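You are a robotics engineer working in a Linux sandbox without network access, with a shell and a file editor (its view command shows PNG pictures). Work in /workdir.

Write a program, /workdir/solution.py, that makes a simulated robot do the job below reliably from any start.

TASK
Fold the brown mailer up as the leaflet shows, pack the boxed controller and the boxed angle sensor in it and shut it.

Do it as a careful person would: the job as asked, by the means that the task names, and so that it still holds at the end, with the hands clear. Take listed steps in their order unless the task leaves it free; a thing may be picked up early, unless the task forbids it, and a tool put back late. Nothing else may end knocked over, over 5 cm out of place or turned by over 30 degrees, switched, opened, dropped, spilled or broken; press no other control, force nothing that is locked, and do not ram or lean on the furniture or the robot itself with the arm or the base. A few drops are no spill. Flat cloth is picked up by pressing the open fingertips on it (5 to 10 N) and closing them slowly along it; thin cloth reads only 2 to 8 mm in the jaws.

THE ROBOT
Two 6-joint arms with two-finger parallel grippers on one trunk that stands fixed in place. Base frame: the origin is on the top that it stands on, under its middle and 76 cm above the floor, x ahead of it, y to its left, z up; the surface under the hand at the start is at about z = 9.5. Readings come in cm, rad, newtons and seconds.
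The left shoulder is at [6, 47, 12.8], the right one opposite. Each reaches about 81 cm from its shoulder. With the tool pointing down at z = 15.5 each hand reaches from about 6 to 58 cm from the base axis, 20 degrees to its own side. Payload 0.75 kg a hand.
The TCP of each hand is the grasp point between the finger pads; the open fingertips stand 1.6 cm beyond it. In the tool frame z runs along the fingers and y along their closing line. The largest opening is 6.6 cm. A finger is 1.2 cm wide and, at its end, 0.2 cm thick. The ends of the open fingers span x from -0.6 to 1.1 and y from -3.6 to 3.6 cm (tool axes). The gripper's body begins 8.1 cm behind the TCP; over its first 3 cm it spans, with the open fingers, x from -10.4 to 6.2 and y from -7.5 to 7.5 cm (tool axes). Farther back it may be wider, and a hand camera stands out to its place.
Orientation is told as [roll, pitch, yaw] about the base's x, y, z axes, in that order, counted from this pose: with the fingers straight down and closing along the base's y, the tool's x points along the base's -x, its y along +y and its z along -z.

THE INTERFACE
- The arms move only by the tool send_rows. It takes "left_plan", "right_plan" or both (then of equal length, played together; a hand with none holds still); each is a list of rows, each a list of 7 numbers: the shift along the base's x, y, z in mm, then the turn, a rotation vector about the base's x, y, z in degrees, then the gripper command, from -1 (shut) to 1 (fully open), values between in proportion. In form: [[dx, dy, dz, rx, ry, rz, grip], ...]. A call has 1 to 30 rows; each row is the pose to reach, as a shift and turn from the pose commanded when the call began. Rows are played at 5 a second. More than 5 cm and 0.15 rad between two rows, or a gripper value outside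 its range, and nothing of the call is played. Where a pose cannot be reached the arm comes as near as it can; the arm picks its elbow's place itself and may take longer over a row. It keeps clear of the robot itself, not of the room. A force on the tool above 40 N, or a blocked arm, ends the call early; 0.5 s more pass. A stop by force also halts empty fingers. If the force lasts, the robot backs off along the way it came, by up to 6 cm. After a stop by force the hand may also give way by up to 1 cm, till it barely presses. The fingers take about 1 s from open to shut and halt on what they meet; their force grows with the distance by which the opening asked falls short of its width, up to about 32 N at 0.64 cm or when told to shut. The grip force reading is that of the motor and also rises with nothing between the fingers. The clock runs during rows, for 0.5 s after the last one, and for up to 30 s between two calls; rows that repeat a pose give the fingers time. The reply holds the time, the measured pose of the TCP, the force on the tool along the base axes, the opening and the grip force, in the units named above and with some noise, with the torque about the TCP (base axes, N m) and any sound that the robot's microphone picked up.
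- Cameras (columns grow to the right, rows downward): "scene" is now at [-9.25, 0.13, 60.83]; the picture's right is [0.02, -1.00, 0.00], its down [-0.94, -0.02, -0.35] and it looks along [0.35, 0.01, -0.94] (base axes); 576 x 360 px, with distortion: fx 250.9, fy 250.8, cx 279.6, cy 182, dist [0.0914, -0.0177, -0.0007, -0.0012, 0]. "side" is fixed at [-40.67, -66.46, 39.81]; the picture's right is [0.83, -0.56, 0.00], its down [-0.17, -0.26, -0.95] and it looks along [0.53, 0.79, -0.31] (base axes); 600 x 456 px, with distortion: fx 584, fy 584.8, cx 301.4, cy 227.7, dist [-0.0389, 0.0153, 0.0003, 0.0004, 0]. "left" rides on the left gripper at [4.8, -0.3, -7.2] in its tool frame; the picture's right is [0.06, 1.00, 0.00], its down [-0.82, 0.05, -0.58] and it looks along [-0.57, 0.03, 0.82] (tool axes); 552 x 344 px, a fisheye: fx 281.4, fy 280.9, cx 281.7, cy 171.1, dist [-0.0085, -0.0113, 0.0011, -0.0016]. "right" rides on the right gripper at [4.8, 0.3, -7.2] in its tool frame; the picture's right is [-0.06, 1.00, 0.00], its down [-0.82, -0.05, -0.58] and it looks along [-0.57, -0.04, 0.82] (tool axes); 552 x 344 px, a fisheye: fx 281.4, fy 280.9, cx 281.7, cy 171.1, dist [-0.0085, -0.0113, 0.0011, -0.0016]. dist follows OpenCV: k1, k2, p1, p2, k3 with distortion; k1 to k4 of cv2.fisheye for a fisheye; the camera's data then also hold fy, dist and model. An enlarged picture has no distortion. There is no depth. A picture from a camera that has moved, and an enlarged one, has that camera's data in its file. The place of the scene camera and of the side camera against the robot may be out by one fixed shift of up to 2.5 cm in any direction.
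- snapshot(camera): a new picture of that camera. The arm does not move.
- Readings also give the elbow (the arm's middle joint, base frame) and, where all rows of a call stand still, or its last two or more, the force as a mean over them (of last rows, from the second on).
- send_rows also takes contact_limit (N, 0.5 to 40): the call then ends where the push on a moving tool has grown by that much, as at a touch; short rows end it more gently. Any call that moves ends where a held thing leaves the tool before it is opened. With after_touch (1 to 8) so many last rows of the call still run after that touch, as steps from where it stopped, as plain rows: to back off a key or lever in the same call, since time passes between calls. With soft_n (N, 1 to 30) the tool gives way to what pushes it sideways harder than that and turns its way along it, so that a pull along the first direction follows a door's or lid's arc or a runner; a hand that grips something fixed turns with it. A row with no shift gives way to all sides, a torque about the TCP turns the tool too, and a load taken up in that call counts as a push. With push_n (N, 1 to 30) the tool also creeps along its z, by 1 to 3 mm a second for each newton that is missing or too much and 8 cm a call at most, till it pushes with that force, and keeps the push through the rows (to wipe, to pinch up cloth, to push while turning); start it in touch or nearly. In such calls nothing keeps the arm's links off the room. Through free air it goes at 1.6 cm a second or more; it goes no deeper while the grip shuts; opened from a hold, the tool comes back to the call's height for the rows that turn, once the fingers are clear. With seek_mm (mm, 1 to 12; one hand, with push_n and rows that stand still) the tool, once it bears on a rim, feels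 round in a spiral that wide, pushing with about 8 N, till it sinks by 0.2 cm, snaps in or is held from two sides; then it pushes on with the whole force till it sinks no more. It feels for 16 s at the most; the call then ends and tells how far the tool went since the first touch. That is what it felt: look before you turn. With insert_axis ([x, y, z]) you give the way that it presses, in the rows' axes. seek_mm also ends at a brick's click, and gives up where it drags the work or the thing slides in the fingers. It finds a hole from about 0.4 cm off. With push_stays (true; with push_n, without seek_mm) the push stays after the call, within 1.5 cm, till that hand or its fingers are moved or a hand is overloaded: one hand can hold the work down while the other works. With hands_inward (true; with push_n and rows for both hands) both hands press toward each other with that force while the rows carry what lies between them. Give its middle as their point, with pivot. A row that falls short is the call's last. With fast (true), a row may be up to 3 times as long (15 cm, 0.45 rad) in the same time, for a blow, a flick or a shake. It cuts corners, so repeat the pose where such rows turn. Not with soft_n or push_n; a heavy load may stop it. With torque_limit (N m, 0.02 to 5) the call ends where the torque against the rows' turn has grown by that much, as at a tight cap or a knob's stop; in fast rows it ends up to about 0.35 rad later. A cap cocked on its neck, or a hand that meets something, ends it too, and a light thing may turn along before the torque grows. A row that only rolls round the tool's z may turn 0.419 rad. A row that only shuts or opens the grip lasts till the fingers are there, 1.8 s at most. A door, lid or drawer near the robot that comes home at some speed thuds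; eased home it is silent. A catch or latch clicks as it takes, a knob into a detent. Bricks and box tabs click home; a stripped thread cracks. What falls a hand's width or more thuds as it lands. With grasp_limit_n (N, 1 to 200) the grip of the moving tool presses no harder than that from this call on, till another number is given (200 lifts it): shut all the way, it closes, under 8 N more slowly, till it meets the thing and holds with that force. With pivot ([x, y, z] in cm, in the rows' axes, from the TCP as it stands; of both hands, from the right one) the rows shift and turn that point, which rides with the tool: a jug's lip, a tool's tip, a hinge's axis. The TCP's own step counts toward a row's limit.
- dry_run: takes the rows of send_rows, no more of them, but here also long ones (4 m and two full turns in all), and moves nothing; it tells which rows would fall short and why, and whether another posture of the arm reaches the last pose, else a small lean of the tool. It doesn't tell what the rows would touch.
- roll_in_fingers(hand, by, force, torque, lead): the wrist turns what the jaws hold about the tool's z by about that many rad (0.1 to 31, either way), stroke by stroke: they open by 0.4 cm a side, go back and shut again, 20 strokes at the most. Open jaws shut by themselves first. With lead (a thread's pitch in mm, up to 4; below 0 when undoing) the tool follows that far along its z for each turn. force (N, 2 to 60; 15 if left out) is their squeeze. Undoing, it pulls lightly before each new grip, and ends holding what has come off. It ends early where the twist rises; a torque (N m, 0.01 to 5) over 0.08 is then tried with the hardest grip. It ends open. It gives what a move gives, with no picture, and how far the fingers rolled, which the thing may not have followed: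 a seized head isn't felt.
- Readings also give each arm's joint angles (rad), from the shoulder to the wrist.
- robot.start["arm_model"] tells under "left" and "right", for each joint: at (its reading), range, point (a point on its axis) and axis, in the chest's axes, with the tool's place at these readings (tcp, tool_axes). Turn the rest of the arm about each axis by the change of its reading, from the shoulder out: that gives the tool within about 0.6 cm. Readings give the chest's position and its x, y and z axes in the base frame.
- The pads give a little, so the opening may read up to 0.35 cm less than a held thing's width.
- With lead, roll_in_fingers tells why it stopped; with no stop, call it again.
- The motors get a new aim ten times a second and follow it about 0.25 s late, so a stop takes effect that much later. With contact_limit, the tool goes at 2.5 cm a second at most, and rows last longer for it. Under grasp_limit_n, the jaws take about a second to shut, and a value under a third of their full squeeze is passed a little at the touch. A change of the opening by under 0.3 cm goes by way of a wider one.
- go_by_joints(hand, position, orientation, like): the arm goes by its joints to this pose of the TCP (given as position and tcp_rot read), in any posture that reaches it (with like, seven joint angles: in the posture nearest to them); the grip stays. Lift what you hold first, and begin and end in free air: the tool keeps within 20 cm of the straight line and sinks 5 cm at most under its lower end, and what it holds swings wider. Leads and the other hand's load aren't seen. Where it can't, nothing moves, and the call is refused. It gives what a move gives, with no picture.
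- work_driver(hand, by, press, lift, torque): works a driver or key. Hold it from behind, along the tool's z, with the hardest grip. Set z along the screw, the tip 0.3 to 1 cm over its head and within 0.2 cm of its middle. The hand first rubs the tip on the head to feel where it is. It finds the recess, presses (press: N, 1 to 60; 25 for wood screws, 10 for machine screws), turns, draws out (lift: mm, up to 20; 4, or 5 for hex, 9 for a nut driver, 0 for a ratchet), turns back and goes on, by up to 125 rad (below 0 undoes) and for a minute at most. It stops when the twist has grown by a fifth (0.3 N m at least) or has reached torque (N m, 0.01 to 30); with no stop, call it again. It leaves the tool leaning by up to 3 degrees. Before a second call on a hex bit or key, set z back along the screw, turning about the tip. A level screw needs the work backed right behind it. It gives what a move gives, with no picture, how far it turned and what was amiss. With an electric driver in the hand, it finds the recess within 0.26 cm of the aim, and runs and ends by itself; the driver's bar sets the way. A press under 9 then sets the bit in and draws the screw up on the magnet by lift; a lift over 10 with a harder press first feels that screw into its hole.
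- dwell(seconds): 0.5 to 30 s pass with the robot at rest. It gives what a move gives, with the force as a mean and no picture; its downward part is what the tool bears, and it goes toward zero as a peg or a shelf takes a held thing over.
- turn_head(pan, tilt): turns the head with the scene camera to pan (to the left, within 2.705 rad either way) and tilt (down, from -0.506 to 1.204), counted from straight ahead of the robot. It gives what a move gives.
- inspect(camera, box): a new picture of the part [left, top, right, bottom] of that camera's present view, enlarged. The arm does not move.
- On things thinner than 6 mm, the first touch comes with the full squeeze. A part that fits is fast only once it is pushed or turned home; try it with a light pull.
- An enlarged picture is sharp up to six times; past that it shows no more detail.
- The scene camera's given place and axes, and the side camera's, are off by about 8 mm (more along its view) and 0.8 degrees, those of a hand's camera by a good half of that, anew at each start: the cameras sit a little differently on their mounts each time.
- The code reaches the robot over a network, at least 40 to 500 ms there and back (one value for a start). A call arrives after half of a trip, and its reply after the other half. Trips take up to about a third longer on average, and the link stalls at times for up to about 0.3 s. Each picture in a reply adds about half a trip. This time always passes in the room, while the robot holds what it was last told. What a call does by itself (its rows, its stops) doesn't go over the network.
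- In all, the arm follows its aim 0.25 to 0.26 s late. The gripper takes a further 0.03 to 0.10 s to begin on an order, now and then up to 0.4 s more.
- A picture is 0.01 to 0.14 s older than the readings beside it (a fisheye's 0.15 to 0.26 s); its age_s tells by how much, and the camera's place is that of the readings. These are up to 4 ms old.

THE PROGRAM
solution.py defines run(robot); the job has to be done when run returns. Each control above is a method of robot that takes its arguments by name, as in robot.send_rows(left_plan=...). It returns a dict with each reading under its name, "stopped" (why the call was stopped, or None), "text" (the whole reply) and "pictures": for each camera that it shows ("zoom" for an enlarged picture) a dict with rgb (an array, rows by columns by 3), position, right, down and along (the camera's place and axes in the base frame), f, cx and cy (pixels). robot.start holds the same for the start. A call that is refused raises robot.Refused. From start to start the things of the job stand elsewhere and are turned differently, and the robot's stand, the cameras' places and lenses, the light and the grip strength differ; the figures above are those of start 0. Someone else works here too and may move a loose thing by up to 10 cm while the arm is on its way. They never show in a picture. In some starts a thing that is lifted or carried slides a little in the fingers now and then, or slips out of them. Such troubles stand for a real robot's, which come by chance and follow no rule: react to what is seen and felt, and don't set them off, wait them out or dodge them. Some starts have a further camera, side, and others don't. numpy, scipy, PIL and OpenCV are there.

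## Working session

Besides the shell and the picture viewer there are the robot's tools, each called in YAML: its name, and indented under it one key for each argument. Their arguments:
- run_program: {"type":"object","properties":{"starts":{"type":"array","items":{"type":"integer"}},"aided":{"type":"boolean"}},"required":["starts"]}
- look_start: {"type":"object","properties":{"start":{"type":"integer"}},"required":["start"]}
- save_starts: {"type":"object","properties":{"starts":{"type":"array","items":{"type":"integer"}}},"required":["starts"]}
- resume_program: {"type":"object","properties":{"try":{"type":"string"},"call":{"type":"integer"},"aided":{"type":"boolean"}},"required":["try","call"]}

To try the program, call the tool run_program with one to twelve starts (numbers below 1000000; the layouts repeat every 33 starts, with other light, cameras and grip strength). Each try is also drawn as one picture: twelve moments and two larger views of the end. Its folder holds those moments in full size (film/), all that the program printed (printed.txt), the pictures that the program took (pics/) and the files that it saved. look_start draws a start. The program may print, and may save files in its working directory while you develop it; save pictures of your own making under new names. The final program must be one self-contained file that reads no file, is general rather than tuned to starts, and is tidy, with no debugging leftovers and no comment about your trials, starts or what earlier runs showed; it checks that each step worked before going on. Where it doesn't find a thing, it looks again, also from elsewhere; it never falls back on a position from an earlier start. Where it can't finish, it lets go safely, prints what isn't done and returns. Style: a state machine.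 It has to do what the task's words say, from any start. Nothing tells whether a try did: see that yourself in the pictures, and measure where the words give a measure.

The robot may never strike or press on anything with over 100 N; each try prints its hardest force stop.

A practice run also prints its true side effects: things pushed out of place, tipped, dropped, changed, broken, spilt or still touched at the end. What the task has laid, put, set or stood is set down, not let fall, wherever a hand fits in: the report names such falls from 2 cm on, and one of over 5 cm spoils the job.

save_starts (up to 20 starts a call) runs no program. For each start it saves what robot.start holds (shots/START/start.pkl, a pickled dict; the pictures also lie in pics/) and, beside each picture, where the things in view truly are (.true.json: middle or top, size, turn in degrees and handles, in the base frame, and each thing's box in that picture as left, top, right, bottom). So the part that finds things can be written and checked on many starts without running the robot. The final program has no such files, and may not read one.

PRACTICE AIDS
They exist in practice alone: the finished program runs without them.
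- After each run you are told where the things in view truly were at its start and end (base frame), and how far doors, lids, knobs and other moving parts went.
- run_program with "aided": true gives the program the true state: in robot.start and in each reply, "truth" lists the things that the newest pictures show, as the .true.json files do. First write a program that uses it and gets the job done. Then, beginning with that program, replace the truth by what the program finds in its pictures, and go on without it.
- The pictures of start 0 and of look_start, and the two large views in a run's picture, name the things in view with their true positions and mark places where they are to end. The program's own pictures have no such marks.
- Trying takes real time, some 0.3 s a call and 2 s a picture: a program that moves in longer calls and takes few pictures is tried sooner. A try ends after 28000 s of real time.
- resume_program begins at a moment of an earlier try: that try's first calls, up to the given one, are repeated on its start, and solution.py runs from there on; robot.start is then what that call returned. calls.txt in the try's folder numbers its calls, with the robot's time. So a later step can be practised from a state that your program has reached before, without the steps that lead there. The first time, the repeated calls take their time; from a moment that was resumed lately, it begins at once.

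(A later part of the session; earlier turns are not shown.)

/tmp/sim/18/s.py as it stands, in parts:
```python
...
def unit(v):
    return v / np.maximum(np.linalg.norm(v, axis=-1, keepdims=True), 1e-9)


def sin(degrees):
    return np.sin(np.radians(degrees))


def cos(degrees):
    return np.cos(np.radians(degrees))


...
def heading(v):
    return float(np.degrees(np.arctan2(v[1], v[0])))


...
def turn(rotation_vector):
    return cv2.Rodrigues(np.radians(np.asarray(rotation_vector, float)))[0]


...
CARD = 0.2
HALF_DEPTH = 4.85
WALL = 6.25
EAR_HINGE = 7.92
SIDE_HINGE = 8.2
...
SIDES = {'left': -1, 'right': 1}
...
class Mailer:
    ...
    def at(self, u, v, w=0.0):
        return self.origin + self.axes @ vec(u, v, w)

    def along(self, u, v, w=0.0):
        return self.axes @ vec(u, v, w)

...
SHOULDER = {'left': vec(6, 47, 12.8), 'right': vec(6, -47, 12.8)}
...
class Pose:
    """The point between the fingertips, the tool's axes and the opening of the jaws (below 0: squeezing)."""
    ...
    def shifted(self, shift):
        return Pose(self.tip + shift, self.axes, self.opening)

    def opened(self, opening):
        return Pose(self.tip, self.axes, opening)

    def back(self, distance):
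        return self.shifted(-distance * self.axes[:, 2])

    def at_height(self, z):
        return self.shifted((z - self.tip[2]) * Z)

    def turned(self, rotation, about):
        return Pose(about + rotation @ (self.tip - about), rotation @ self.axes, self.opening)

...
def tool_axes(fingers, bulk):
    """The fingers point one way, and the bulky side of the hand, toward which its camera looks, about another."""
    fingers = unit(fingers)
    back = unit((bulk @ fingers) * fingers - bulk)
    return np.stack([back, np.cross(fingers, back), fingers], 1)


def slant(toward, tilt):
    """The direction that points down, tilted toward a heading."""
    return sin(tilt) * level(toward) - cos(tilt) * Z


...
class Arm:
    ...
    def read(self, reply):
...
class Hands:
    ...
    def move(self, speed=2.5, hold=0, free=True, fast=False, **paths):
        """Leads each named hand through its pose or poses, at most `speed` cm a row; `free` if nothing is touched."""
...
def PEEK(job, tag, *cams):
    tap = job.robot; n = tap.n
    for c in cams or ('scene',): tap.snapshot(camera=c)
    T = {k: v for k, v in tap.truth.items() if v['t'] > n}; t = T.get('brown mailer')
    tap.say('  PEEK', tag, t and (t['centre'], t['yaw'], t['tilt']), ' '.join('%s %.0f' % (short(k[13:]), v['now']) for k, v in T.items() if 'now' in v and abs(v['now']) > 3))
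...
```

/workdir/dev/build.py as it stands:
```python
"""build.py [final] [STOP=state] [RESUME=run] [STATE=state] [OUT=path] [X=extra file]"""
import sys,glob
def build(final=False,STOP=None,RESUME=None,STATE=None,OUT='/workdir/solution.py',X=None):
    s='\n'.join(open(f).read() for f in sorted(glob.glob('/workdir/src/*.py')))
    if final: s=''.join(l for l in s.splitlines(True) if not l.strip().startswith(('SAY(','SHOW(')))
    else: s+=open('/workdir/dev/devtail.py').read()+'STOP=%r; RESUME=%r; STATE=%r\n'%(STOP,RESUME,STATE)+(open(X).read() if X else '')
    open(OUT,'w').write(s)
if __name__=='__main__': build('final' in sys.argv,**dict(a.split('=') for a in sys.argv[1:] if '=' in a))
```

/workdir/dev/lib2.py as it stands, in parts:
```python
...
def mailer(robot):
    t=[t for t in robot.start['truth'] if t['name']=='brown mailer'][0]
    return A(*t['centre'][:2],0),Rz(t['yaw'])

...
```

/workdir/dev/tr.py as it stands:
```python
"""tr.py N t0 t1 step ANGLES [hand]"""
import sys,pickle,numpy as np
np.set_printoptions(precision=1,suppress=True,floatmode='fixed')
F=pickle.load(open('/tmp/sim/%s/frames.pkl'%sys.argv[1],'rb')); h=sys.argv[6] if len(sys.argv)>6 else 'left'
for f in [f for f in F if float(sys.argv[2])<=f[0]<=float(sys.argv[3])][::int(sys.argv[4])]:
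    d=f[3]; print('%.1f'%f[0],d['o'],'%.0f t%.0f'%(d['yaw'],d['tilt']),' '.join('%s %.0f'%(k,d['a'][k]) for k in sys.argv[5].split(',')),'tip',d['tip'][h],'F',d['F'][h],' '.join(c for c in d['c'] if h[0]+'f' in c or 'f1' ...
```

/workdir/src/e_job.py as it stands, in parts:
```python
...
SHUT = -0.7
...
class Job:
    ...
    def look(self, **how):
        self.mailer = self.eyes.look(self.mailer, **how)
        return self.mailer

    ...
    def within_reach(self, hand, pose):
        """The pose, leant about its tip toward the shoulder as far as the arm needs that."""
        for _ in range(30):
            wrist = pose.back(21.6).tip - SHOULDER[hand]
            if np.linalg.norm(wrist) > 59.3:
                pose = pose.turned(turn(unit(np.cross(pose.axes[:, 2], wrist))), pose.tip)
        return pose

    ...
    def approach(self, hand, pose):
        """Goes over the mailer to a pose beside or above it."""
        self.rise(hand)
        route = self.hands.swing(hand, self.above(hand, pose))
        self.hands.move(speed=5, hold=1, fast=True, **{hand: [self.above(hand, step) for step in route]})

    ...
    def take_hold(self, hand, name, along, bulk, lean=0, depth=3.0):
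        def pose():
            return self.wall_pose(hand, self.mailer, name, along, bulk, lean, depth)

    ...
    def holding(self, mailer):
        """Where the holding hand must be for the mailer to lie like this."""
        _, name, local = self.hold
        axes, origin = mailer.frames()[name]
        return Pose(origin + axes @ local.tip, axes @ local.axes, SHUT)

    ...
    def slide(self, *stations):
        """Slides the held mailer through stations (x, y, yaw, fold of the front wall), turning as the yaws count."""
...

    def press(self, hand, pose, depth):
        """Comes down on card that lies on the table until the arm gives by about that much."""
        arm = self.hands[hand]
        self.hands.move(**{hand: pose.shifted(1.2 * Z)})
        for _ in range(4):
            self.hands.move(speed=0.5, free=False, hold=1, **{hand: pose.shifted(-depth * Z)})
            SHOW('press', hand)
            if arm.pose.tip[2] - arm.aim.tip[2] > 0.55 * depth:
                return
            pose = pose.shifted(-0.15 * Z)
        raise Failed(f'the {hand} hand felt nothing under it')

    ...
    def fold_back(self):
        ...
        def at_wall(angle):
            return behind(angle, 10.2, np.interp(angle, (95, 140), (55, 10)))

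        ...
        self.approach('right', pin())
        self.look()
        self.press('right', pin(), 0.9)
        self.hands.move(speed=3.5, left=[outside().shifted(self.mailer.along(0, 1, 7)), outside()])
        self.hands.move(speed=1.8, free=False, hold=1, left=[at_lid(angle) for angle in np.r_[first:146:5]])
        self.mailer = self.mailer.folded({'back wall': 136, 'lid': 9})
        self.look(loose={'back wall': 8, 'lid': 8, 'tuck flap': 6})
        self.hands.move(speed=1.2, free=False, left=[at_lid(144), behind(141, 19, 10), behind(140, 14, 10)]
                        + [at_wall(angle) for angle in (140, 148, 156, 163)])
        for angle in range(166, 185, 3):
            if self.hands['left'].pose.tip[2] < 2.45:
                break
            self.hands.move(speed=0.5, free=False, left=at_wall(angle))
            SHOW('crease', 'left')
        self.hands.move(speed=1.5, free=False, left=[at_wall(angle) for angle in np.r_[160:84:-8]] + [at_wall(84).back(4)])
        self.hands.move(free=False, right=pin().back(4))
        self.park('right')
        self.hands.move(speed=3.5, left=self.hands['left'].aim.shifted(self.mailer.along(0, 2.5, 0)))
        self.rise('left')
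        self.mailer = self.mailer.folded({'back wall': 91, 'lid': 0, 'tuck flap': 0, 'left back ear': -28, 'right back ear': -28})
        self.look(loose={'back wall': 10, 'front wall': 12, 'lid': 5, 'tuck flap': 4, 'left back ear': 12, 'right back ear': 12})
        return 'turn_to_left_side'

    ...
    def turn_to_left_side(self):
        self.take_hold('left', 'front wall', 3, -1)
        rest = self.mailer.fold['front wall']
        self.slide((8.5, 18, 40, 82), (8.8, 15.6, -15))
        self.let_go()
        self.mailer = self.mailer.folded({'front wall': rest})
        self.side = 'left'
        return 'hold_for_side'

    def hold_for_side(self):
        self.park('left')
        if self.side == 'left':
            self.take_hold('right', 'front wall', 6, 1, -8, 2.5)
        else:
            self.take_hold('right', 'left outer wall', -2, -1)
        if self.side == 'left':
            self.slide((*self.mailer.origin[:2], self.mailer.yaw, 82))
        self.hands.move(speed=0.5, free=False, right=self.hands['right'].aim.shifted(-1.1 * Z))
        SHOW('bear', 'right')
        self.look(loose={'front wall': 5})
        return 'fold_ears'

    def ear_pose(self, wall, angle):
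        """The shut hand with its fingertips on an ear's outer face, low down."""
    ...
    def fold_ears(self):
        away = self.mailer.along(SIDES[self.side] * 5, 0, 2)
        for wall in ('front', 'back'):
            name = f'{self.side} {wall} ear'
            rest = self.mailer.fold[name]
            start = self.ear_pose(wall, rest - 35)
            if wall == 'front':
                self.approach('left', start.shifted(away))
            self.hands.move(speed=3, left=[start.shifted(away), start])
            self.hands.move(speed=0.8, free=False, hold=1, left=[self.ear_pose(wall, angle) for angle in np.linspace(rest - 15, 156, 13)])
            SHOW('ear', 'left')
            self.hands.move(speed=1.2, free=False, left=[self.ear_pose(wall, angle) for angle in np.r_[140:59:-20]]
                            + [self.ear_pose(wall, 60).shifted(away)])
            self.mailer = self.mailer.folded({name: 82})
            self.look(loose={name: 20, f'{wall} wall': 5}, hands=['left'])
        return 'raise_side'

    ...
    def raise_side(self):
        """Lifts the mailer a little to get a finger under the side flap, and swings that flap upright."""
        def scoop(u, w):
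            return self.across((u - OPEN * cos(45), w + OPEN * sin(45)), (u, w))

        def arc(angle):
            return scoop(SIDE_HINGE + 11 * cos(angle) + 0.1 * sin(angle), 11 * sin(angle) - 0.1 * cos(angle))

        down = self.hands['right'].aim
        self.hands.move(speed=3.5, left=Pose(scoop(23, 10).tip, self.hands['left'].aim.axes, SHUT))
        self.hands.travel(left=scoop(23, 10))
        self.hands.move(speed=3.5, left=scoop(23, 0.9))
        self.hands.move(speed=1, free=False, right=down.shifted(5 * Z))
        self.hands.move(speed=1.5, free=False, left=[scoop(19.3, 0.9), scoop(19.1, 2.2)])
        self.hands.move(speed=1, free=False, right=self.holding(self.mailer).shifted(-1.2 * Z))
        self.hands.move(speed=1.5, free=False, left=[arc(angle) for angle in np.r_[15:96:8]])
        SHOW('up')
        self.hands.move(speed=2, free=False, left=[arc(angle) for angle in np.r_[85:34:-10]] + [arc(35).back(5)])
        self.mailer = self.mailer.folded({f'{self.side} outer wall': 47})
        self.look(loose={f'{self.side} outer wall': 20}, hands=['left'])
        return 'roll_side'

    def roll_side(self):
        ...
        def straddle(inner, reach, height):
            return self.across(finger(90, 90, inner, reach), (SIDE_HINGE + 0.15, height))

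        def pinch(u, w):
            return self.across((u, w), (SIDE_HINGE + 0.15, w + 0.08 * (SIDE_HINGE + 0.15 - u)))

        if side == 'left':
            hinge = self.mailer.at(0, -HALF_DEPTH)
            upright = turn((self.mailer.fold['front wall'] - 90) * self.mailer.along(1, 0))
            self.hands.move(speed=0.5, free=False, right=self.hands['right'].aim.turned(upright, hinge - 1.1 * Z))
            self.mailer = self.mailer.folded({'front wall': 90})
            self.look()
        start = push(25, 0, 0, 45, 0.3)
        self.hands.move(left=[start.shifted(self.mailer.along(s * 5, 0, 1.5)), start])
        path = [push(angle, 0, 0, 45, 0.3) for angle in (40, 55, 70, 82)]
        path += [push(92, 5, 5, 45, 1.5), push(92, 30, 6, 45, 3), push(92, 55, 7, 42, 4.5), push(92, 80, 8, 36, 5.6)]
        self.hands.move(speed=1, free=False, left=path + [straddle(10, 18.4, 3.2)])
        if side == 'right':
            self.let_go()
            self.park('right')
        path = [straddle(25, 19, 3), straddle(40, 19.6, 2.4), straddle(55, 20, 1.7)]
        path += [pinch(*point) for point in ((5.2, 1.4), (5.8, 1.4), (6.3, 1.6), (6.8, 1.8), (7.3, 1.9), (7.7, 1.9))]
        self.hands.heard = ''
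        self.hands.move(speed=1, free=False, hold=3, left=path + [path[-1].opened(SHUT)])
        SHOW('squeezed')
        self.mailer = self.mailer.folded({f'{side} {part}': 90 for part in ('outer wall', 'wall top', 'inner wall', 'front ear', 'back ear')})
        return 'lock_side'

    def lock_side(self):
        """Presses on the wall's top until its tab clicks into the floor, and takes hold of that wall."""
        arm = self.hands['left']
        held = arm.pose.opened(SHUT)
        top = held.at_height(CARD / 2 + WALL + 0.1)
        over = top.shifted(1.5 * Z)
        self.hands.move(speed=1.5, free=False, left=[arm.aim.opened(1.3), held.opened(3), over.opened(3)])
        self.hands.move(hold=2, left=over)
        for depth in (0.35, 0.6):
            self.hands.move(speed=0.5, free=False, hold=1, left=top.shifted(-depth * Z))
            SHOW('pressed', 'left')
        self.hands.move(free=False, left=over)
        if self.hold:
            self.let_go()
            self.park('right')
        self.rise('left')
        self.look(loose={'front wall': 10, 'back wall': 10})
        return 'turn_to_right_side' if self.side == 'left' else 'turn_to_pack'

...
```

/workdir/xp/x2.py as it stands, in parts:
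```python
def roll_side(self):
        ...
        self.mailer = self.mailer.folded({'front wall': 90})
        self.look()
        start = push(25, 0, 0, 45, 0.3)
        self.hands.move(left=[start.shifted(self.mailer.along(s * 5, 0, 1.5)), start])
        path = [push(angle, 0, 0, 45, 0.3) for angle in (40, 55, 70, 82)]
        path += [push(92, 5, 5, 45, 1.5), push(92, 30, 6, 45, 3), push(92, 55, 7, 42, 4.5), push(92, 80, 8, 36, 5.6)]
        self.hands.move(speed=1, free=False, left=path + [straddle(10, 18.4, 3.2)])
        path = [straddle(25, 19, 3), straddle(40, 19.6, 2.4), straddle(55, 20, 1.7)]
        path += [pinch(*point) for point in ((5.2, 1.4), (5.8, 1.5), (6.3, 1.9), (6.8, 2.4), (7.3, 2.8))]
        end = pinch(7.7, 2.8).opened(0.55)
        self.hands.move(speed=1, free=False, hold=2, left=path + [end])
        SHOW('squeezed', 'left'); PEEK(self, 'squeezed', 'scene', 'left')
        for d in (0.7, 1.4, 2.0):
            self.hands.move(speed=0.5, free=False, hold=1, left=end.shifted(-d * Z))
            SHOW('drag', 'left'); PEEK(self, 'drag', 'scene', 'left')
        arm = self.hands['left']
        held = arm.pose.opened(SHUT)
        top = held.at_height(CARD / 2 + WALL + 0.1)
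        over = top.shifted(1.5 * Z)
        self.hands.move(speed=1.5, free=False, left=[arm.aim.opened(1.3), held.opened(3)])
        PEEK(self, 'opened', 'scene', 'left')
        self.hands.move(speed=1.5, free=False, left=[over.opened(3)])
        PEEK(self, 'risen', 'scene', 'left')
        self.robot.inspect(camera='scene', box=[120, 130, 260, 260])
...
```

```bash
cd /workdir && python3 - <<'EOF'
p='src/e_job.py'; s=open(p).read()
def rep(a,b):
    global s
    assert s.count(a)==1,(s.count(a),a)
    s=s.replace(a,b)
rep("""    def press(self, hand, pose, depth):""","""    def pressing(self, hand, pose, depth):
        \"\"\"The aim at which the soft arm presses straight down at this pose, giving by that much.\"\"\"
        return pose.shifted(depth * (0.45 * unit((SHOULDER[hand] - pose.tip) * [1, 1, 0]) - Z))

    def press(self, hand, pose, depth):""")
rep("""                        + [at_wall(angle) for angle in (140, 148, 156, 163)])
        for angle in range(166, 185, 3):
            if self.hands['left'].pose.tip[2] < 2.45:
                break
            self.hands.move(speed=0.5, free=False, left=at_wall(angle))
            SHOW('crease', 'left')
        self.hands.move(speed=1.5, free=False, left=[at_wall(angle) for angle in np.r_[160:84:-8]] + [at_wall(84).back(4)])
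""","""                        + [at_wall(angle) for angle in (140, 148, 156, 165)])
        depth = 0
        while self.hands['left'].pose.tip[2] > 1.75 and depth < 3:
            depth += min(0.8, self.hands['left'].pose.tip[2] - 1.6)
            self.hands.move(speed=0.5, free=False, left=self.pressing('left', at_wall(165), depth))
            SHOW('crease', 'left')
        self.hands.move(speed=1.5, free=False, left=[at_wall(angle) for angle in np.r_[160:84:-8]] + [at_wall(84).back(4)])
""")
rep("{'back wall': 91, 'lid': 0, 'tuck flap': 0, 'left back ear': -28, 'right back ear': -28}","{'back wall': 97, 'lid': 0, 'tuck flap': 0, 'left back ear': -36, 'right back ear': -36}")
rep("""        if self.side == 'left':
            self.slide((*self.mailer.origin[:2], self.mailer.yaw, 82))
        self.hands.move(speed=0.5, free=False, right=self.hands['right'].aim.shifted(-1.1 * Z))
""","""        if self.side == 'left':
            self.slide((9, 16.2, -13, 88))
        self.hands.move(speed=0.5, free=False, right=self.pressing('right', self.hands['right'].aim, 1.1))
""")
rep("self.slide((8.5, 18, 40, 82), (8.8, 15.6, -15))","self.slide((8.5, 18, 40, 82), (8.8, 15.2, -14))")
rep("""            start = self.ear_pose(wall, rest - 35)
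""","""            start = self.ear_pose(wall, rest - 35)
            start = start.shifted(self.mailer.along(0, max(0, -rest / 40) * (1 if wall == 'back' else -1)))
""")
rep("away = self.mailer.along(SIDES[self.side] * 5, 0, 2)","away = self.mailer.along(SIDES[self.side] * 4.5, 0, 2.5)")
rep("self.hands.move(speed=1, free=False, right=self.holding(self.mailer).shifted(-1.2 * Z))","self.hands.move(speed=1, free=False, right=down)")
rep("upright = turn((self.mailer.fold['front wall'] - 90) * self.mailer.along(1, 0))","upright = turn((self.mailer.fold['front wall'] - 91) * self.mailer.along(1, 0))")
rep("""        path += [pinch(*point) for point in ((5.2, 1.4), (5.8, 1.4), (6.3, 1.6), (6.8, 1.8), (7.3, 1.9), (7.7, 1.9))]
        self.hands.heard = ''
        self.hands.move(speed=1, free=False, hold=3, left=path + [path[-1].opened(SHUT)])
        SHOW('squeezed')
""","""        path += [pinch(*point) for point in ((5.2, 1.4), (5.8, 1.5), (6.3, 1.9), (6.8, 2.4), (7.3, 2.8))]
        squeezed = pinch(7.7, 2.8).opened(0.55)
        self.hands.heard = ''
        self.hands.move(speed=1, free=False, hold=2, left=path + [squeezed])
        SHOW('squeezed'); PEEK(self, 'squeezed', 'scene', 'left')
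        self.hands.move(speed=0.5, free=False, hold=1, left=self.pressing('left', squeezed, 1.5))
        SHOW('dragged', 'left'); PEEK(self, 'dragged', 'scene', 'left')
""")
rep("self.hands.move(speed=1.5, free=False, left=[arm.aim.opened(1.3), held.opened(3), over.opened(3)])","self.hands.move(speed=1.5, free=False, left=[held.opened(0.55), held.opened(1.3), held.opened(3), over.opened(3)])")
open(p,'w').write(s)
EOF
cat dev/par.sh; dev/par.sh "18 6" resume=fold_back stop=turn_to_pack; tail -n 75 /tmp/o18 | cut -c1-170
```

```text
#!/bin/bash
# par.sh "18 15" args... : replica runs two at a time -> /tmp/oN
S=$1; shift; echo $S | tr ' ' '\n' | OMP_NUM_THREADS=1 OPENBLAS_NUM_THREADS=1 xargs -P2 -I{} sh -c "python3 /workdir/dev/sim.py {} $* > /tmp/o{} 2>&1"
for n in $S; do grep "^start\|near\|EXC\|Error" /tmp/o$n | cut -c1-330; done
start 18 t 241 peak 24 {'name': 'brown mailer', 'centre': [9.9, 11.3, 0.1], 'yaw': 152.9, 'tilt': 0} FW 82 BW 91 RBE -32 LFE 89 LBE 89 LOW 89 LWT 86 LIW 84 {'left'}
  near tuck flap/right rail -0.0 @162-165
  near lid/right rail 0.0 @164-165
  near postclamp/left d405 0.9 @196-201
  near lid/left eye 0.1 @200-201
  near left lid wing/left eye 0.1 @200-201
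  near tuck flap/left eye -0.0 @201-213
241 #144 EXC Failed: the right hand cannot reach [18.1  9.3  9.4] | 1258:run > 1060:hold_for_side > 883:take_hold > 596:move > 548:lead
start 6 t 240 peak 30 {'name': 'brown mailer', 'centre': [9.9, 11.0, 0.1], 'yaw': 152.8, 'tilt': 0} FW 82 BW 91 RBE -32 LFE 89 LBE 89 LOW 89 LWT 86 LIW 84 {'left'}
  near tuck flap/right rail -0.0 @161-164
  near lid/right rail 0.0 @161-164
  near postclamp/left d405 0.9 @195-200
  near lid/left eye 0.2 @200-200
  near left lid wing/left eye 0.2 @200-200
  near tuck flap/left eye -0.0 @200-212
240 #144 EXC Failed: the right hand cannot reach [18.2  9.3  9.4] | 1258:run > 1060:hold_for_side > 883:take_hold > 596:move > 548:lead
start 18 t 241 peak 24 {'name': 'brown mailer', 'centre': [9.9, 11.3, 0.1], 'yaw': 152.9, 'tilt': 0} FW 82 BW 91 RBE -32 LFE 89 LBE 89 LOW 89 LWT 86 LIW 84 {'left'}
  near tuck flap/right rail -0.0 @162-165
  near lid/right rail 0.0 @164-165
  near postclamp/left d405 0.9 @196-201
  near lid/left eye 0.1 @200-201
  near left lid wing/left eye 0.1 @200-201
  near tuck flap/left eye -0.0 @201-213
79 #49 STATE fold_back
86 #54   look 382 0.99 at [ 9.28 22.4   0.1 ] yaw 90.1 err [ 0.08  0.   -0.  ] -0.0 tilt 0 FW 66/66
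90 #56   press r tip [7.77 6.26 0.2 ] err [-0.03  0.35  0.81] rot [ 0.7   1.28 -0.9 ] F [ 0.8 -2.4  8.5] w 0.03
100 #60   look 217 1.00 at [10.09 22.42  0.1 ] yaw 88.0 err [-0.01  0.02  0.  ] -0.1 tilt 0 FW 65/66 BW 138/137 L 6/6
105 #62   crease l tip [10.3  19.32  1.71] err [ 0.16 -0.34  0.28] rot [-0.67 -0.45 -0.43] F [-0.4 -1.1 11.7] w 0.19
116 #69   look 299 0.99 at [10.39 22.12  0.1 ] yaw 87.8 err [-0.01  0.02 -0.  ] -0.1 tilt 0 FW 65/66 BW 95/94 LBE -32/-32 RBE -32/-32
116 #69 STATE turn_to_left_side
121 #72   look 299 1.00 at [10.38 22.12  0.1 ] yaw 87.8 err [-0.02  0.02 -0.  ] -0.1 tilt 0 FW 65/66 BW 95/94 LBE -31/-32 RBE -32/-32
125 #74   hold l tip [16.73 24.88  3.04] err [ 0.01  0.01 -0.01] rot [ 0.02 -0.02  0.01] F [ 0.2 -0.1 -0. ] w 0.2
134 #77 STATE hold_for_side
140 #82   look 323 1.00 at [ 8.94 15.54  0.1 ] yaw -13.8 err [ 0.04  0.04 -0.  ] -0.1 tilt 0 FW 66/66 BW 94/94 LBE -32/-32 RBE -32/-32
144 #84   hold r tip [13.24  7.91  3.52] err [0.   0.01 0.01] rot [ 0.03  0.02 -0.03] F [-0.1 -0.3 -0.2] w 0.19
147 #86   bear r tip [13.71  9.95  3.79] err [0.05 0.43 1.04] rot [ 1.51 -0.03 -0.03] F [-0.9  0.4 -0.9] w 0.2
147 #87   look 260 0.97 at [ 8.99 16.19  0.1 ] yaw -13.0 err [ 0.09 -0.01  0.  ] -0.1 tilt 0 FW 88/86 BW 95/95 LBE -32/-32 RBE -32/-32
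147 #87 STATE fold_ears
157 #91   ear l tip [ 2.96 14.38  1.24] err [-0.18  0.19 -0.11] rot [0.21 0.33 0.19] F [-2.   1.5 -0.1] w 0.01
159 #94   look 301 0.98 at [ 8.99 16.19  0.11] yaw -13.0 err [-0.01 -0.01  0.01] -0.1 tilt 0 FW 88/86 BW 95/95 LFE 82/80 LBE -33/-32 RBE -32/-32
167 #96   ear l tip [ 4.3  20.53  1.06] err [-0.28  0.11 -0.11] rot [0.03 0.46 0.03] F [-3.2  0.1 -0.4] w 0.0
170 #99   look 311 0.97 at [ 9.44 15.97  0.1 ] yaw -13.5 err [ 0.04 -0.03 -0.  ] -0.2 tilt 0 FW 88/87 BW 93/93 LFE 82/79 LBE 82/72 RBE -33/-32
170 #99 STATE raise_side
184 #106   up l tip [ 4.32 17.04 13.27] err [-0.2   0.1  -0.13] rot [0.2  0.41 0.01] F [-1.5 -0.  -0.5] w 6.6
184 #106   up r tip [14.06  9.68  3.79] err [0.4  0.16 1.03] rot [ 0.91 -0.07 -0.6 ] F [-1.2 -0.4 -0.5] w 0.2
187 #109   look 484 0.99 at [ 9.32 15.96  0.11] yaw -13.3 err [ 0.02 -0.04  0.01] -0.0 tilt 0 FW 87/87 BW 89/89 LFE 82/81 LBE 82/84 LOW 42/41 RBE -33/-32
187 #109 STATE roll_side
187 #111   look 279 0.99 at [ 9.33 15.95  0.1 ] yaw -13.3 err [ 0.03 -0.05  0.  ] -0.1 tilt 0 FW 90/91 BW 89/89 LFE 82/86 LBE 82/84 LOW 41/41 RBE -33/-32
198 #114 TEXT ['a click']
198 #114   squeezed l tip [ 1.55 17.65  2.81] err [ 0.07  0.04 -0.12] rot [ 0.14 -0.21  0.04] F [-0.2  0.4 -6.1] w 0.76
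198 #114   squeezed r tip [14.16 10.03  3.85] err [0.43 0.25 1.08] rot [ 1.35  0.72 -0.74] F [-0.3 -1.  -0.4] w 0.19
198 #116   PEEK squeezed ([9.3, 16.1, 0.4], -13.6, 2) FW 91 BW 91 RBE -32 LFE 89 LBE 89 LOW 90 LWT 92 LIW 89
200 #117   dragged l tip [ 1.52 17.99  1.6 ] err [-0.05 -0.28  0.17] rot [-0.63  0.04  0.11] F [-0.6 -3.   7.2] w 0.82
200 #119   PEEK dragged ([9.3, 16.2, 0.1], -14.0, 0) FW 91 BW 91 RBE -32 LFE 90 LBE 90 LOW 91 LWT 93 LIW 88
200 #119 STATE lock_side
205 #122   pressed l tip [ 1.47 17.81  6.47] err [-0.05 -0.18  0.37] rot [-0.49  0.18  0.1 ] F [ 0.3 -0.5 17.2] w 0.19
206 #123   pressed l tip [ 1.43 17.68  6.43] err [-0.1  -0.31  0.58] rot [-0.82  0.34  0.19] F [ 1.4  1.6 24. ] w 0.19
214 #130   look 257 0.99 at [ 9.06 16.37  0.1 ] yaw -11.9 err [-0.04 -0.03  0.  ] 0.0 tilt 0 FW 90/82 BW 91/91 LFE 90/89 LBE 90/89 LOW 90/89 LWT 90/86 LIW 90/84 RBE -32/-
214 #130 STATE turn_to_right_side
216 #133   look 256 0.99 at [ 9.06 16.37  0.1 ] yaw -11.9 err [-0.04 -0.03  0.  ] 0.0 tilt 0 FW 90/82 BW 91/91 LFE 90/89 LBE 90/89 LOW 90/89 LWT 90/86 LIW 90/84 RBE -32/-
220 #135   hold l tip [ 1.1  17.01  3.36] err [-0.   -0.01  0.01] rot [-0.   -0.03 -0.01] F [-0.4  0.1  0.1] w 0.81
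233 #139 STATE hold_for_side
241 #144   look 276 0.98 at [ 9.95 11.24  0.1 ] yaw 152.8 err [ 0.05 -0.06  0.  ] -0.1 tilt 0 FW 82/82 BW 91/91 LFE 90/89 LBE 90/89 LOW 89/89 LWT 90/86 LIW 90/84 RBE -32/
241 #144 EXC Failed: the right hand cannot reach [18.1  9.3  9.4] | 1258:run > 1060:hold_for_side > 883:take_hold > 596:move > 548:lead
50 s
```

```bash
cd /workdir && python3 dev/tr.py 18 159.5 168 0.6 BW,L,LLWi,LBE left | cut -c1-220
```

```text
Traceback (most recent call last):
  File "/workdir/dev/tr.py", line 5, in <module>
    for f in [f for f in F if float(sys.argv[2])<=f[0]<=float(sys.argv[3])][::int(sys.argv[4])]:
                                                                              ~~~^^^^^^^^^^^^^
ValueError: invalid literal for int() with base 10: '0.6'
```

```bash
cd /workdir && cat dev/tr.py; python3 dev/tr.py 18 159.5 168 2 BW,L,LLWi,LBE left | cut -c1-220
```

```text
"""tr.py N t0 t1 step ANGLES [hand]"""
import sys,pickle,numpy as np
np.set_printoptions(precision=1,suppress=True,floatmode='fixed')
F=pickle.load(open('/tmp/sim/%s/frames.pkl'%sys.argv[1],'rb')); h=sys.argv[6] if len(sys.argv)>6 else 'left'
for f in [f for f in F if float(sys.argv[2])<=f[0]<=float(sys.argv[3])][::int(sys.argv[4])]:
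    d=f[3]; print('%.1f'%f[0],d['o'],'%.0f t%.0f'%(d['yaw'],d['tilt']),' '.join('%s %.0f'%(k,d['a'][k]) for k in sys.argv[5].split(',')),'tip',d['tip'][h],'F',d['F'][h],' '.join(c for c in d['c'] if h[0]+'f' in c or 'f1' not in c and 'f-1' not in c))
159.6 [ 9.0 16.2  0.1] -13 t0 BW 95 L 0 LLWi 0 LBE -32 tip [-14.3  -0.9   3.9] F [-0.0  0.0  0.0] lf1/lf-1
160.0 [ 9.0 16.2  0.1] -13 t0 BW 95 L 0 LLWi 0 LBE -32 tip [-13.7   4.6   3.9] F [-0.0  0.0  0.0] lf1/lf-1
160.4 [ 9.0 16.2  0.1] -13 t0 BW 95 L 0 LLWi 0 LBE -32 tip [-12.0   8.4   3.2] F [-0.0  0.0  0.0] lf1/lf-1
161.1 [ 9.0 16.2  0.1] -13 t0 BW 98 L 0 LLWi 0 LBE -29 tip [-8.7  8.6  1.5] F [-0.1  0.1  0.0] lf1/lf-1
161.5 [ 9.0 16.2  0.1] -13 t0 BW 100 L 0 LLWi 0 LBE -24 tip [-9.2  8.0  1.4] F [0.1 0.4 0.3] LBE/lf-1 lf1/lf-1
161.9 [ 8.9 16.2  0.1] -13 t0 BW 101 L -0 LLWi 0 LBE -17 tip [-9.8  7.3  1.4] F [-0.1  0.9  0.3] LBE/lf-1 lf1/lf-1
162.3 [ 8.9 16.2  0.1] -13 t0 BW 101 L -1 LLWi 0 LBE -12 tip [-10.5   6.7   1.3] F [-0.8  1.2  0.2] LBE/lf-1 TF/rrail lf1/lf-1
162.7 [ 8.9 16.1  0.1] -12 t0 BW 101 L -1 LLWi 0 LBE -5 tip [-10.8   6.0   1.2] F [-0.2  1.3 -0.4] LBE/lf-1 TF/rrail lf1/lf-1
163.1 [ 8.9 16.1  0.1] -12 t0 BW 102 L -1 LLWi 0 LBE 4 tip [-10.9   5.3   1.1] F [ 0.2  1.7 -0.4] LBE/lf-1 TF/rrail lf1/lf-1
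163.5 [ 8.8 16.1  0.1] -12 t0 BW 101 L -1 LLWi 0 LBE 15 tip [-10.8   4.5   1.0] F [-1.1  2.5 -0.4] LBE/LOW LBE/lf-1 TF/rrail lf1/lf-1
163.9 [ 8.8 16.0  0.2] -12 t1 BW 103 L -3 LLWi 0 LBE 21 tip [-10.7   3.9   0.8] F [-5.0  5.8  4.3] LBE/LOW LBE/lf-1 TF/rrail lf1/lf-1
164.3 [ 8.9 16.0  0.2] -11 t1 BW 103 L -3 LLWi 0 LBE 25 tip [-10.5   3.7   0.7] F [-10.9   9.4   9.5] LBE/LOW LBE/lf-1 TF/rrail lf1/lf-1
164.7 [ 9.0 15.8  0.2] -11 t1 BW 101 L -1 LLWi 0 LBE 32 tip [-10.4   3.5   0.6] F [-15.1   9.4  12.1] LBE/LOW LBE/lf-1 lf1/lf-1
165.1 [ 9.2 15.8  0.1] -12 t0 BW 93 L 0 LLWi 0 LBE 74 tip [-9.0  2.6  0.8] F [-3.7  3.2 -0.3] LBE/lf-1 lf1/lf-1
165.5 [ 9.3 15.8  0.1] -13 t0 BW 93 L 0 LLWi 0 LBE 96 tip [-8.1  2.4  0.8] F [-3.3  0.9  0.8] LBE/lf-1 lf1/lf-1
165.9 [ 9.4 15.9  0.1] -13 t0 BW 93 L 0 LLWi 0 LBE 112 tip [-7.4  2.4  0.8] F [-4.7  1.8  0.1] LBE/lf1 floor/LBE lf1/lf-1
166.3 [ 9.5 16.0  0.1] -14 t0 BW 92 L 0 LLWi 0 LBE 129 tip [-6.7  2.7  0.9] F [-3.9 -0.2 -0.6] LBE/lf1 lf1/lf-1
166.7 [ 9.5 16.1  0.1] -15 t0 BW 90 L 0 LLWi 0 LBE 141 tip [-6.3  3.0  0.9] F [-3.6 -0.7 -0.6] LBE/lf1 lf1/lf-1
167.4 [ 9.5 16.1  0.1] -14 t0 BW 89 L -0 LLWi -0 LBE 133 tip [-6.5  2.6  1.0] F [-3.1 -0.5  0.0] LBE/lf1 lf1/lf-1
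167.8 [ 9.4 16.0  0.1] -14 t0 BW 92 L 0 LLWi 0 LBE 97 tip [-8.0  1.8  0.9] F [-1.0  0.5 -0.1] LBE/lf-1 lf1/lf-1
```

```bash
cd /workdir && cat > dev/ed.py <<'EOF'
class Ed:
    def __init__(s,p='/workdir/src/e_job.py'): s.p=p; s.s=open(p).read()
    def __call__(s,a,b):
        assert s.s.count(a)==1,(s.s.count(a),a); s.s=s.s.replace(a,b); open(s.p,'w').write(s.s)
    def between(s,a,b,new):
        assert s.s.count(a)==1,(s.s.count(a),a); i=s.s.index(a); j=s.s.index(b,i+1) if b else len(s.s); s.s=s.s[:i]+new+s.s[j:]; open(s.p,'w').write(s.s)
EOF
python3 - <<'EOF'
import sys; sys.path.insert(0,'/workdir/dev')
from ed import Ed
e=Ed()
e.between("    def ear_pose(","    def fold_ears",'''    def ear_pose(self, wall, angle):
        """The shut hand with its fingertips on an ear's outer face; they climb, so that the ear does not dig in."""
        s, k = SIDES[self.side], 1 if wall == 'back' else -1
        tip = self.mailer.at(s * (EAR_HINGE + 3.1 * cos(angle) + 0.4 * sin(angle)), k * (HALF_DEPTH - 3.1 * sin(angle) + 0.4 * cos(angle)),
                             np.interp(angle, (0, 70, 120), (1.0, 2.1, 1.4)))
        swing = np.interp(angle, (50, 130), (0, 20 if wall == 'back' else -3))
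        fingers = slant(heading(self.mailer.along(-s * cos(swing), sin(swing))), 54)
        return Pose(tip, tool_axes(fingers, self.mailer.along(0, 0.2 * (wall == 'front'), 1)), SHUT)

''')
e("""        self.hands.move(speed=1, free=False, right=down.shifted(5 * Z))
""","""        tipped = down.turned(turn(self.mailer.along(0, -8)), self.mailer.at(-SIDE_HINGE, 0)).shifted(2.6 * Z)
        self.hands.move(speed=1, free=False, right=down.shifted(5 * Z) if self.side == 'left' else tipped)
""")
e("""        self.approach(hand, pose().back(6).opened(3.6))
        self.look()
        self.hands.move(**{hand: [pose().back(6).opened(3.6), pose().opened(3.6)]})
""","""        def over():
            return self.within_reach(hand, pose().back(5).opened(3.6))

        self.approach(hand, over())
        self.look()
        self.hands.move(**{hand: [over(), pose().opened(3.6)]})
""")
e("""        else:
            self.take_hold('right', 'left outer wall', -2, -1)
        if self.side == 'left':
            self.slide((9, 16.2, -13, 88))
""","""            self.slide((9, 16.2, -13, 88))
        else:
            self.take_hold('right', 'left outer wall', -2, -1)
            self.slide((10.5, 10.6, 152))
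""")
e("(10.5, 15, 120), (10.5, 11, 154))","(10.5, 15, 120), (10.8, 10.4, 153))")
e("""        top = held.at_height(CARD / 2 + WALL + 0.1)
""","""        top = held.at_height(CARD / 2 + WALL + 0.1).shifted(self.mailer.along(0, -1))
""")
e("""        self.hands.move(free=False, left=over)
""","""        self.hands.move(free=False, left=[over, over.back(4)])
""")
EOF
dev/par.sh "18 6" resume=hold_for_side:0 stop=turn_to_pack;  python3 dev/tr.py 18 160.5 167 3 BW,L,LLWi,LBE left | cut -c1-220; tail -n 32 /tmp/o18 | cut -c1-200
```

```text
start 18 t 314 peak 27 {'name': 'brown mailer', 'centre': [9.9, 10.6, 0.1], 'yaw': 152.5, 'tilt': 0} FW 82 BW 90 RFE 89 RBE 89 ROW 88 RWT 85 RIW 84 LFE 89 LBE 89 LOW 88 LWT 86 LIW 84 {'right', 'left'}
  near tuck flap/right rail -0.0 @162-165
  near lid/right rail -0.0 @165-166
  near left lid wing/left d405 0.2 @167-167
  near postclamp/left d405 0.9 @197-202
  near lid/left eye 0.2 @201-202
  near left lid wing/left eye 0.2 @201-202
  near post/left d405 1.3 @207-214
  near lid/right eye 0.5 @246-269; 0.5 @284-293
  near left lid wing/right eye 0.4 @246-269; 0.5 @284-293
  near right lid wing/left rail 0.4 @268-269
  near tuck flap/left d405 0.0 @301-307
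  near lid/left d405 0.0 @302-306
start 6 t 313 peak 29 {'name': 'brown mailer', 'centre': [11.0, 10.7, 0.1], 'yaw': 163.4, 'tilt': 0} FW 82 BW 90 RFE 89 RBE 89 ROW 88 RWT 85 RIW 84 LFE 89 LBE 89 LOW 88 LWT 86 LIW 84 {'right', 'left'}
  near lid/right rail -0.0 @162-165
  near tuck flap/right rail -0.0 @162-165
  near left lid wing/left d405 0.5 @166-166
  near postclamp/left d405 0.9 @196-201
  near post/left d405 1.3 @206-213
  near right lid wing/left rail 0.5 @267-268
  near tuck flap/left d405 -0.0 @301-306
  near lid/left d405 -0.0 @301-305
160.8 [ 9.0 16.2  0.1] -13 t0 BW 95 L 0 LLWi 0 LBE -32 tip [-14.3  -2.4   4.5] F [-0.0  0.0 -0.0] lf1/lf-1
161.4 [ 9.0 16.2  0.1] -13 t0 BW 95 L 0 LLWi 0 LBE -32 tip [-13.7   4.7   3.8] F [-0.0  0.0 -0.0] lf1/lf-1
162.0 [ 9.0 16.2  0.1] -13 t0 BW 96 L -1 LLWi 0 LBE -33 tip [-9.8  8.6  1.6] F [-0.0  0.0 -0.0] lf1/lf-1
162.9 [ 9.0 16.2  0.1] -13 t0 BW 99 L 0 LLWi 0 LBE -24 tip [-9.2  8.1  1.0] F [-0.0  0.4  0.4] lf1/lf-1
163.5 [ 8.9 16.2  0.1] -12 t0 BW 101 L -0 LLWi 0 LBE -15 tip [-10.1   7.1   1.0] F [ 0.2  0.8 -0.1] LBE/lf-1 TF/rrail lf1/lf-1
164.1 [ 8.9 16.1  0.1] -12 t0 BW 101 L -1 LLWi 0 LBE -6 tip [-10.8   6.1   0.9] F [-0.2  1.4 -0.7] LBE/lf-1 TF/rrail lf1/lf-1
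164.7 [ 8.9 16.1  0.3] -12 t2 BW 100 L -1 LLWi 0 LBE 8 tip [-10.9   5.0   0.8] F [-0.1  1.9 -0.7] LBE/lf-1 lf1/lf-1
165.3 [ 8.9 16.1  0.5] -12 t5 BW 96 L -0 LLWi 0 LBE 26 tip [-10.6   3.8   0.7] F [-2.2  2.3 -1.0] L/rrail LBE/LOW LBE/lf-1 lf1/lf-1
165.9 [ 8.9 16.1  0.7] -12 t7 BW 92 L 0 LLWi 0 LBE 55 tip [-9.8  2.9  0.8] F [-2.5  1.9 -2.1] LBE/lf-1 LFE/LOW lf1/lf-1
166.5 [ 8.9 16.1  0.6] -13 t6 BW 92 L 0 LLWi 0 LBE 86 tip [-8.5  2.3  0.8] F [-2.8  1.7 -1.1] LBE/lf-1 lf1/lf-1
207 #123   pressed l tip [ 1.16 16.8   6.43] err [-0.02 -0.21  0.58] rot [-0.6   0.2   0.14] F [ 0.2 -2.2 27.1] w 0.19
215 #130   look 256 0.99 at [ 8.99 16.39  0.1 ] yaw -11.6 err [-0.01 -0.01  0.  ] 0.1 tilt 0 FW 90/82 BW 91/91 LFE 90/89 LBE 90/89 LOW 90/89 LWT 90/86 LIW 90/84 RBE -32/-32
215 #130 STATE turn_to_right_side
217 #133   look 257 1.00 at [ 8.99 16.39  0.1 ] yaw -11.6 err [-0.01 -0.01  0.  ] 0.1 tilt 0 FW 90/82 BW 91/91 LFE 90/89 LBE 90/89 LOW 90/89 LWT 90/86 LIW 90/84 RBE -32/-32
221 #135   hold l tip [ 1.04 17.    3.36] err [0.   0.   0.01] rot [-0.01 -0.03 -0.01] F [-0.4  0.1  0.1] w 0.81
235 #139 STATE hold_for_side
242 #144   look 277 0.99 at [10.54 10.59  0.1 ] yaw 152.3 err [ 0.04 -0.01  0.  ] -0.1 tilt 0 FW 82/82 BW 91/91 LFE 90/89 LBE 90/89 LOW 89/89 LWT 90/86 LIW 90/84 RBE -32/-32
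245 #146   hold r tip [18.55  8.65  3.36] err [-0.  0. -0.] rot [ 0.01  0.01 -0.09] F [ 0.5 -0.2  0.1] w 0.81
247 #148   bear r tip [18.58  8.5   3.32] err [0.19 0.36 1.07] rot [ 1.43 -0.05 -0.42] F [ 0.5 -0.7  0.9] w 0.81
247 #149   look 238 0.96 at [10.61 10.44  0.1 ] yaw 151.9 err [ 0.01 -0.06 -0.1 ] -0.2 tilt 1 FW 81/82 BW 91/91 LFE 90/89 LBE 90/89 LOW 89/89 LWT 90/91 LIW 90/88 RBE -32/-32
247 #149 STATE fold_ears
258 #153   ear l tip [ 7.27 15.72  1.46] err [-0.23 -0.04 -0.05] rot [-0.02  0.23 -0.38] F [-2.5  0.2 -0.3] w -0.01
261 #156   look 281 0.91 at [10.43 10.16  0.1 ] yaw 152.3 err [ 0.03 -0.04  0.  ] -0.2 tilt 0 FW 81/82 BW 92/91 LFE 90/89 LBE 90/89 LOW 89/89 LWT 90/91 LIW 90/88 RFE 80/80 RBE -32/-32
269 #158   ear l tip [4.42 9.96 1.33] err [ 0.13  0.22 -0.17] rot [0.3  0.25 0.6 ] F [-1.6  2.1 -0.1] w 0.0
271 #161   look 274 0.93 at [10.51 10.17  0.1 ] yaw 152.2 err [ 0.01 -0.03  0.  ] -0.3 tilt 0 FW 82/82 BW 92/91 LFE 90/89 LBE 90/89 LOW 88/89 LWT 90/91 LIW 90/88 RFE 81/80 RBE 82/83
271 #161 STATE raise_side
285 #168   up l tip [ 5.8  12.23 13.31] err [-0.09  0.09 -0.1 ] rot [0.12 0.4  0.17] F [-1.4  0.5  0. ] w 6.6
285 #168   up r tip [18.38  8.28  3.3 ] err [-0.01  0.15  1.05] rot [0.82 0.13 0.16] F [ 0.9 -0.6  0.3] w 0.8
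287 #171   look 372 0.95 at [10.36 10.18  0.1 ] yaw 152.4 err [-0.04 -0.02  0.  ] -0.2 tilt 0 FW 82/82 BW 92/91 LFE 90/89 LBE 90/89 LOW 88/89 LWT 90/91 LIW 90/88 RFE 81/80 RBE 82/86 ROW 43/4
287 #171 STATE roll_side
304 #178 TEXT ['a click']
304 #178   squeezed l tip [ 3.15 13.52  2.94] err [ 0.08 -0.02  0.  ] rot [-0.06 -0.08  0.03] F [ 0.1 -0.1  0.4] w 0.72
304 #178   squeezed r tip [ 14. -10.  22.] err [ 0.  0. -0.] rot [-0.   -0.    0.02] F [ 0.  0. -0.] w 6.6
304 #180   PEEK squeezed ([10.2, 10.2, 0.7], 152.2, 4) FW 83 BW 89 RFE 89 RBE 89 ROW 89 RWT 92 RIW 89 LFE 89 LBE 89 LOW 88 LWT 86 LIW 84
305 #181   dragged l tip [ 3.14 14.    1.63] err [ 0.02 -0.2   0.19] rot [-0.46  0.07  0.2 ] F [-0.5 -0.4  5.3] w 0.82
305 #183   PEEK dragged ([10.3, 10.5, 0.1], 150.7, 0) FW 83 BW 90 RFE 90 RBE 90 ROW 91 RWT 92 RIW 89 LFE 89 LBE 89 LOW 88 LWT 86 LIW 84
305 #183 STATE lock_side
311 #186   pressed l tip [ 3.53 14.44  6.63] err [-0.08 -0.45  0.53] rot [-0.96  0.88  1.02] F [ 0.3  1.7 14.6] w -0.01
312 #187   pressed l tip [ 3.53 14.24  6.6 ] err [-0.08 -0.65  0.75] rot [-1.39  1.16  1.44] F [ 1.3  1.9 20.1] w -0.01
314 #190   look 213 0.99 at [ 9.82 10.61  0.1 ] yaw 152.4 err [-0.08  0.01  0.  ] -0.1 tilt 0 FW 82/82 BW 91/90 LFE 90/89 LBE 90/89 LOW 88/88 LWT 90/86 LIW 90/84 RFE 90/89 RBE 90/89 ROW 90/8
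314 #190 END turn_to_pack cpu 56
57 s
```

```bash
cd /workdir && python3 dev/build.py STOP=turn_to_pack
```

```text
(no output)
```

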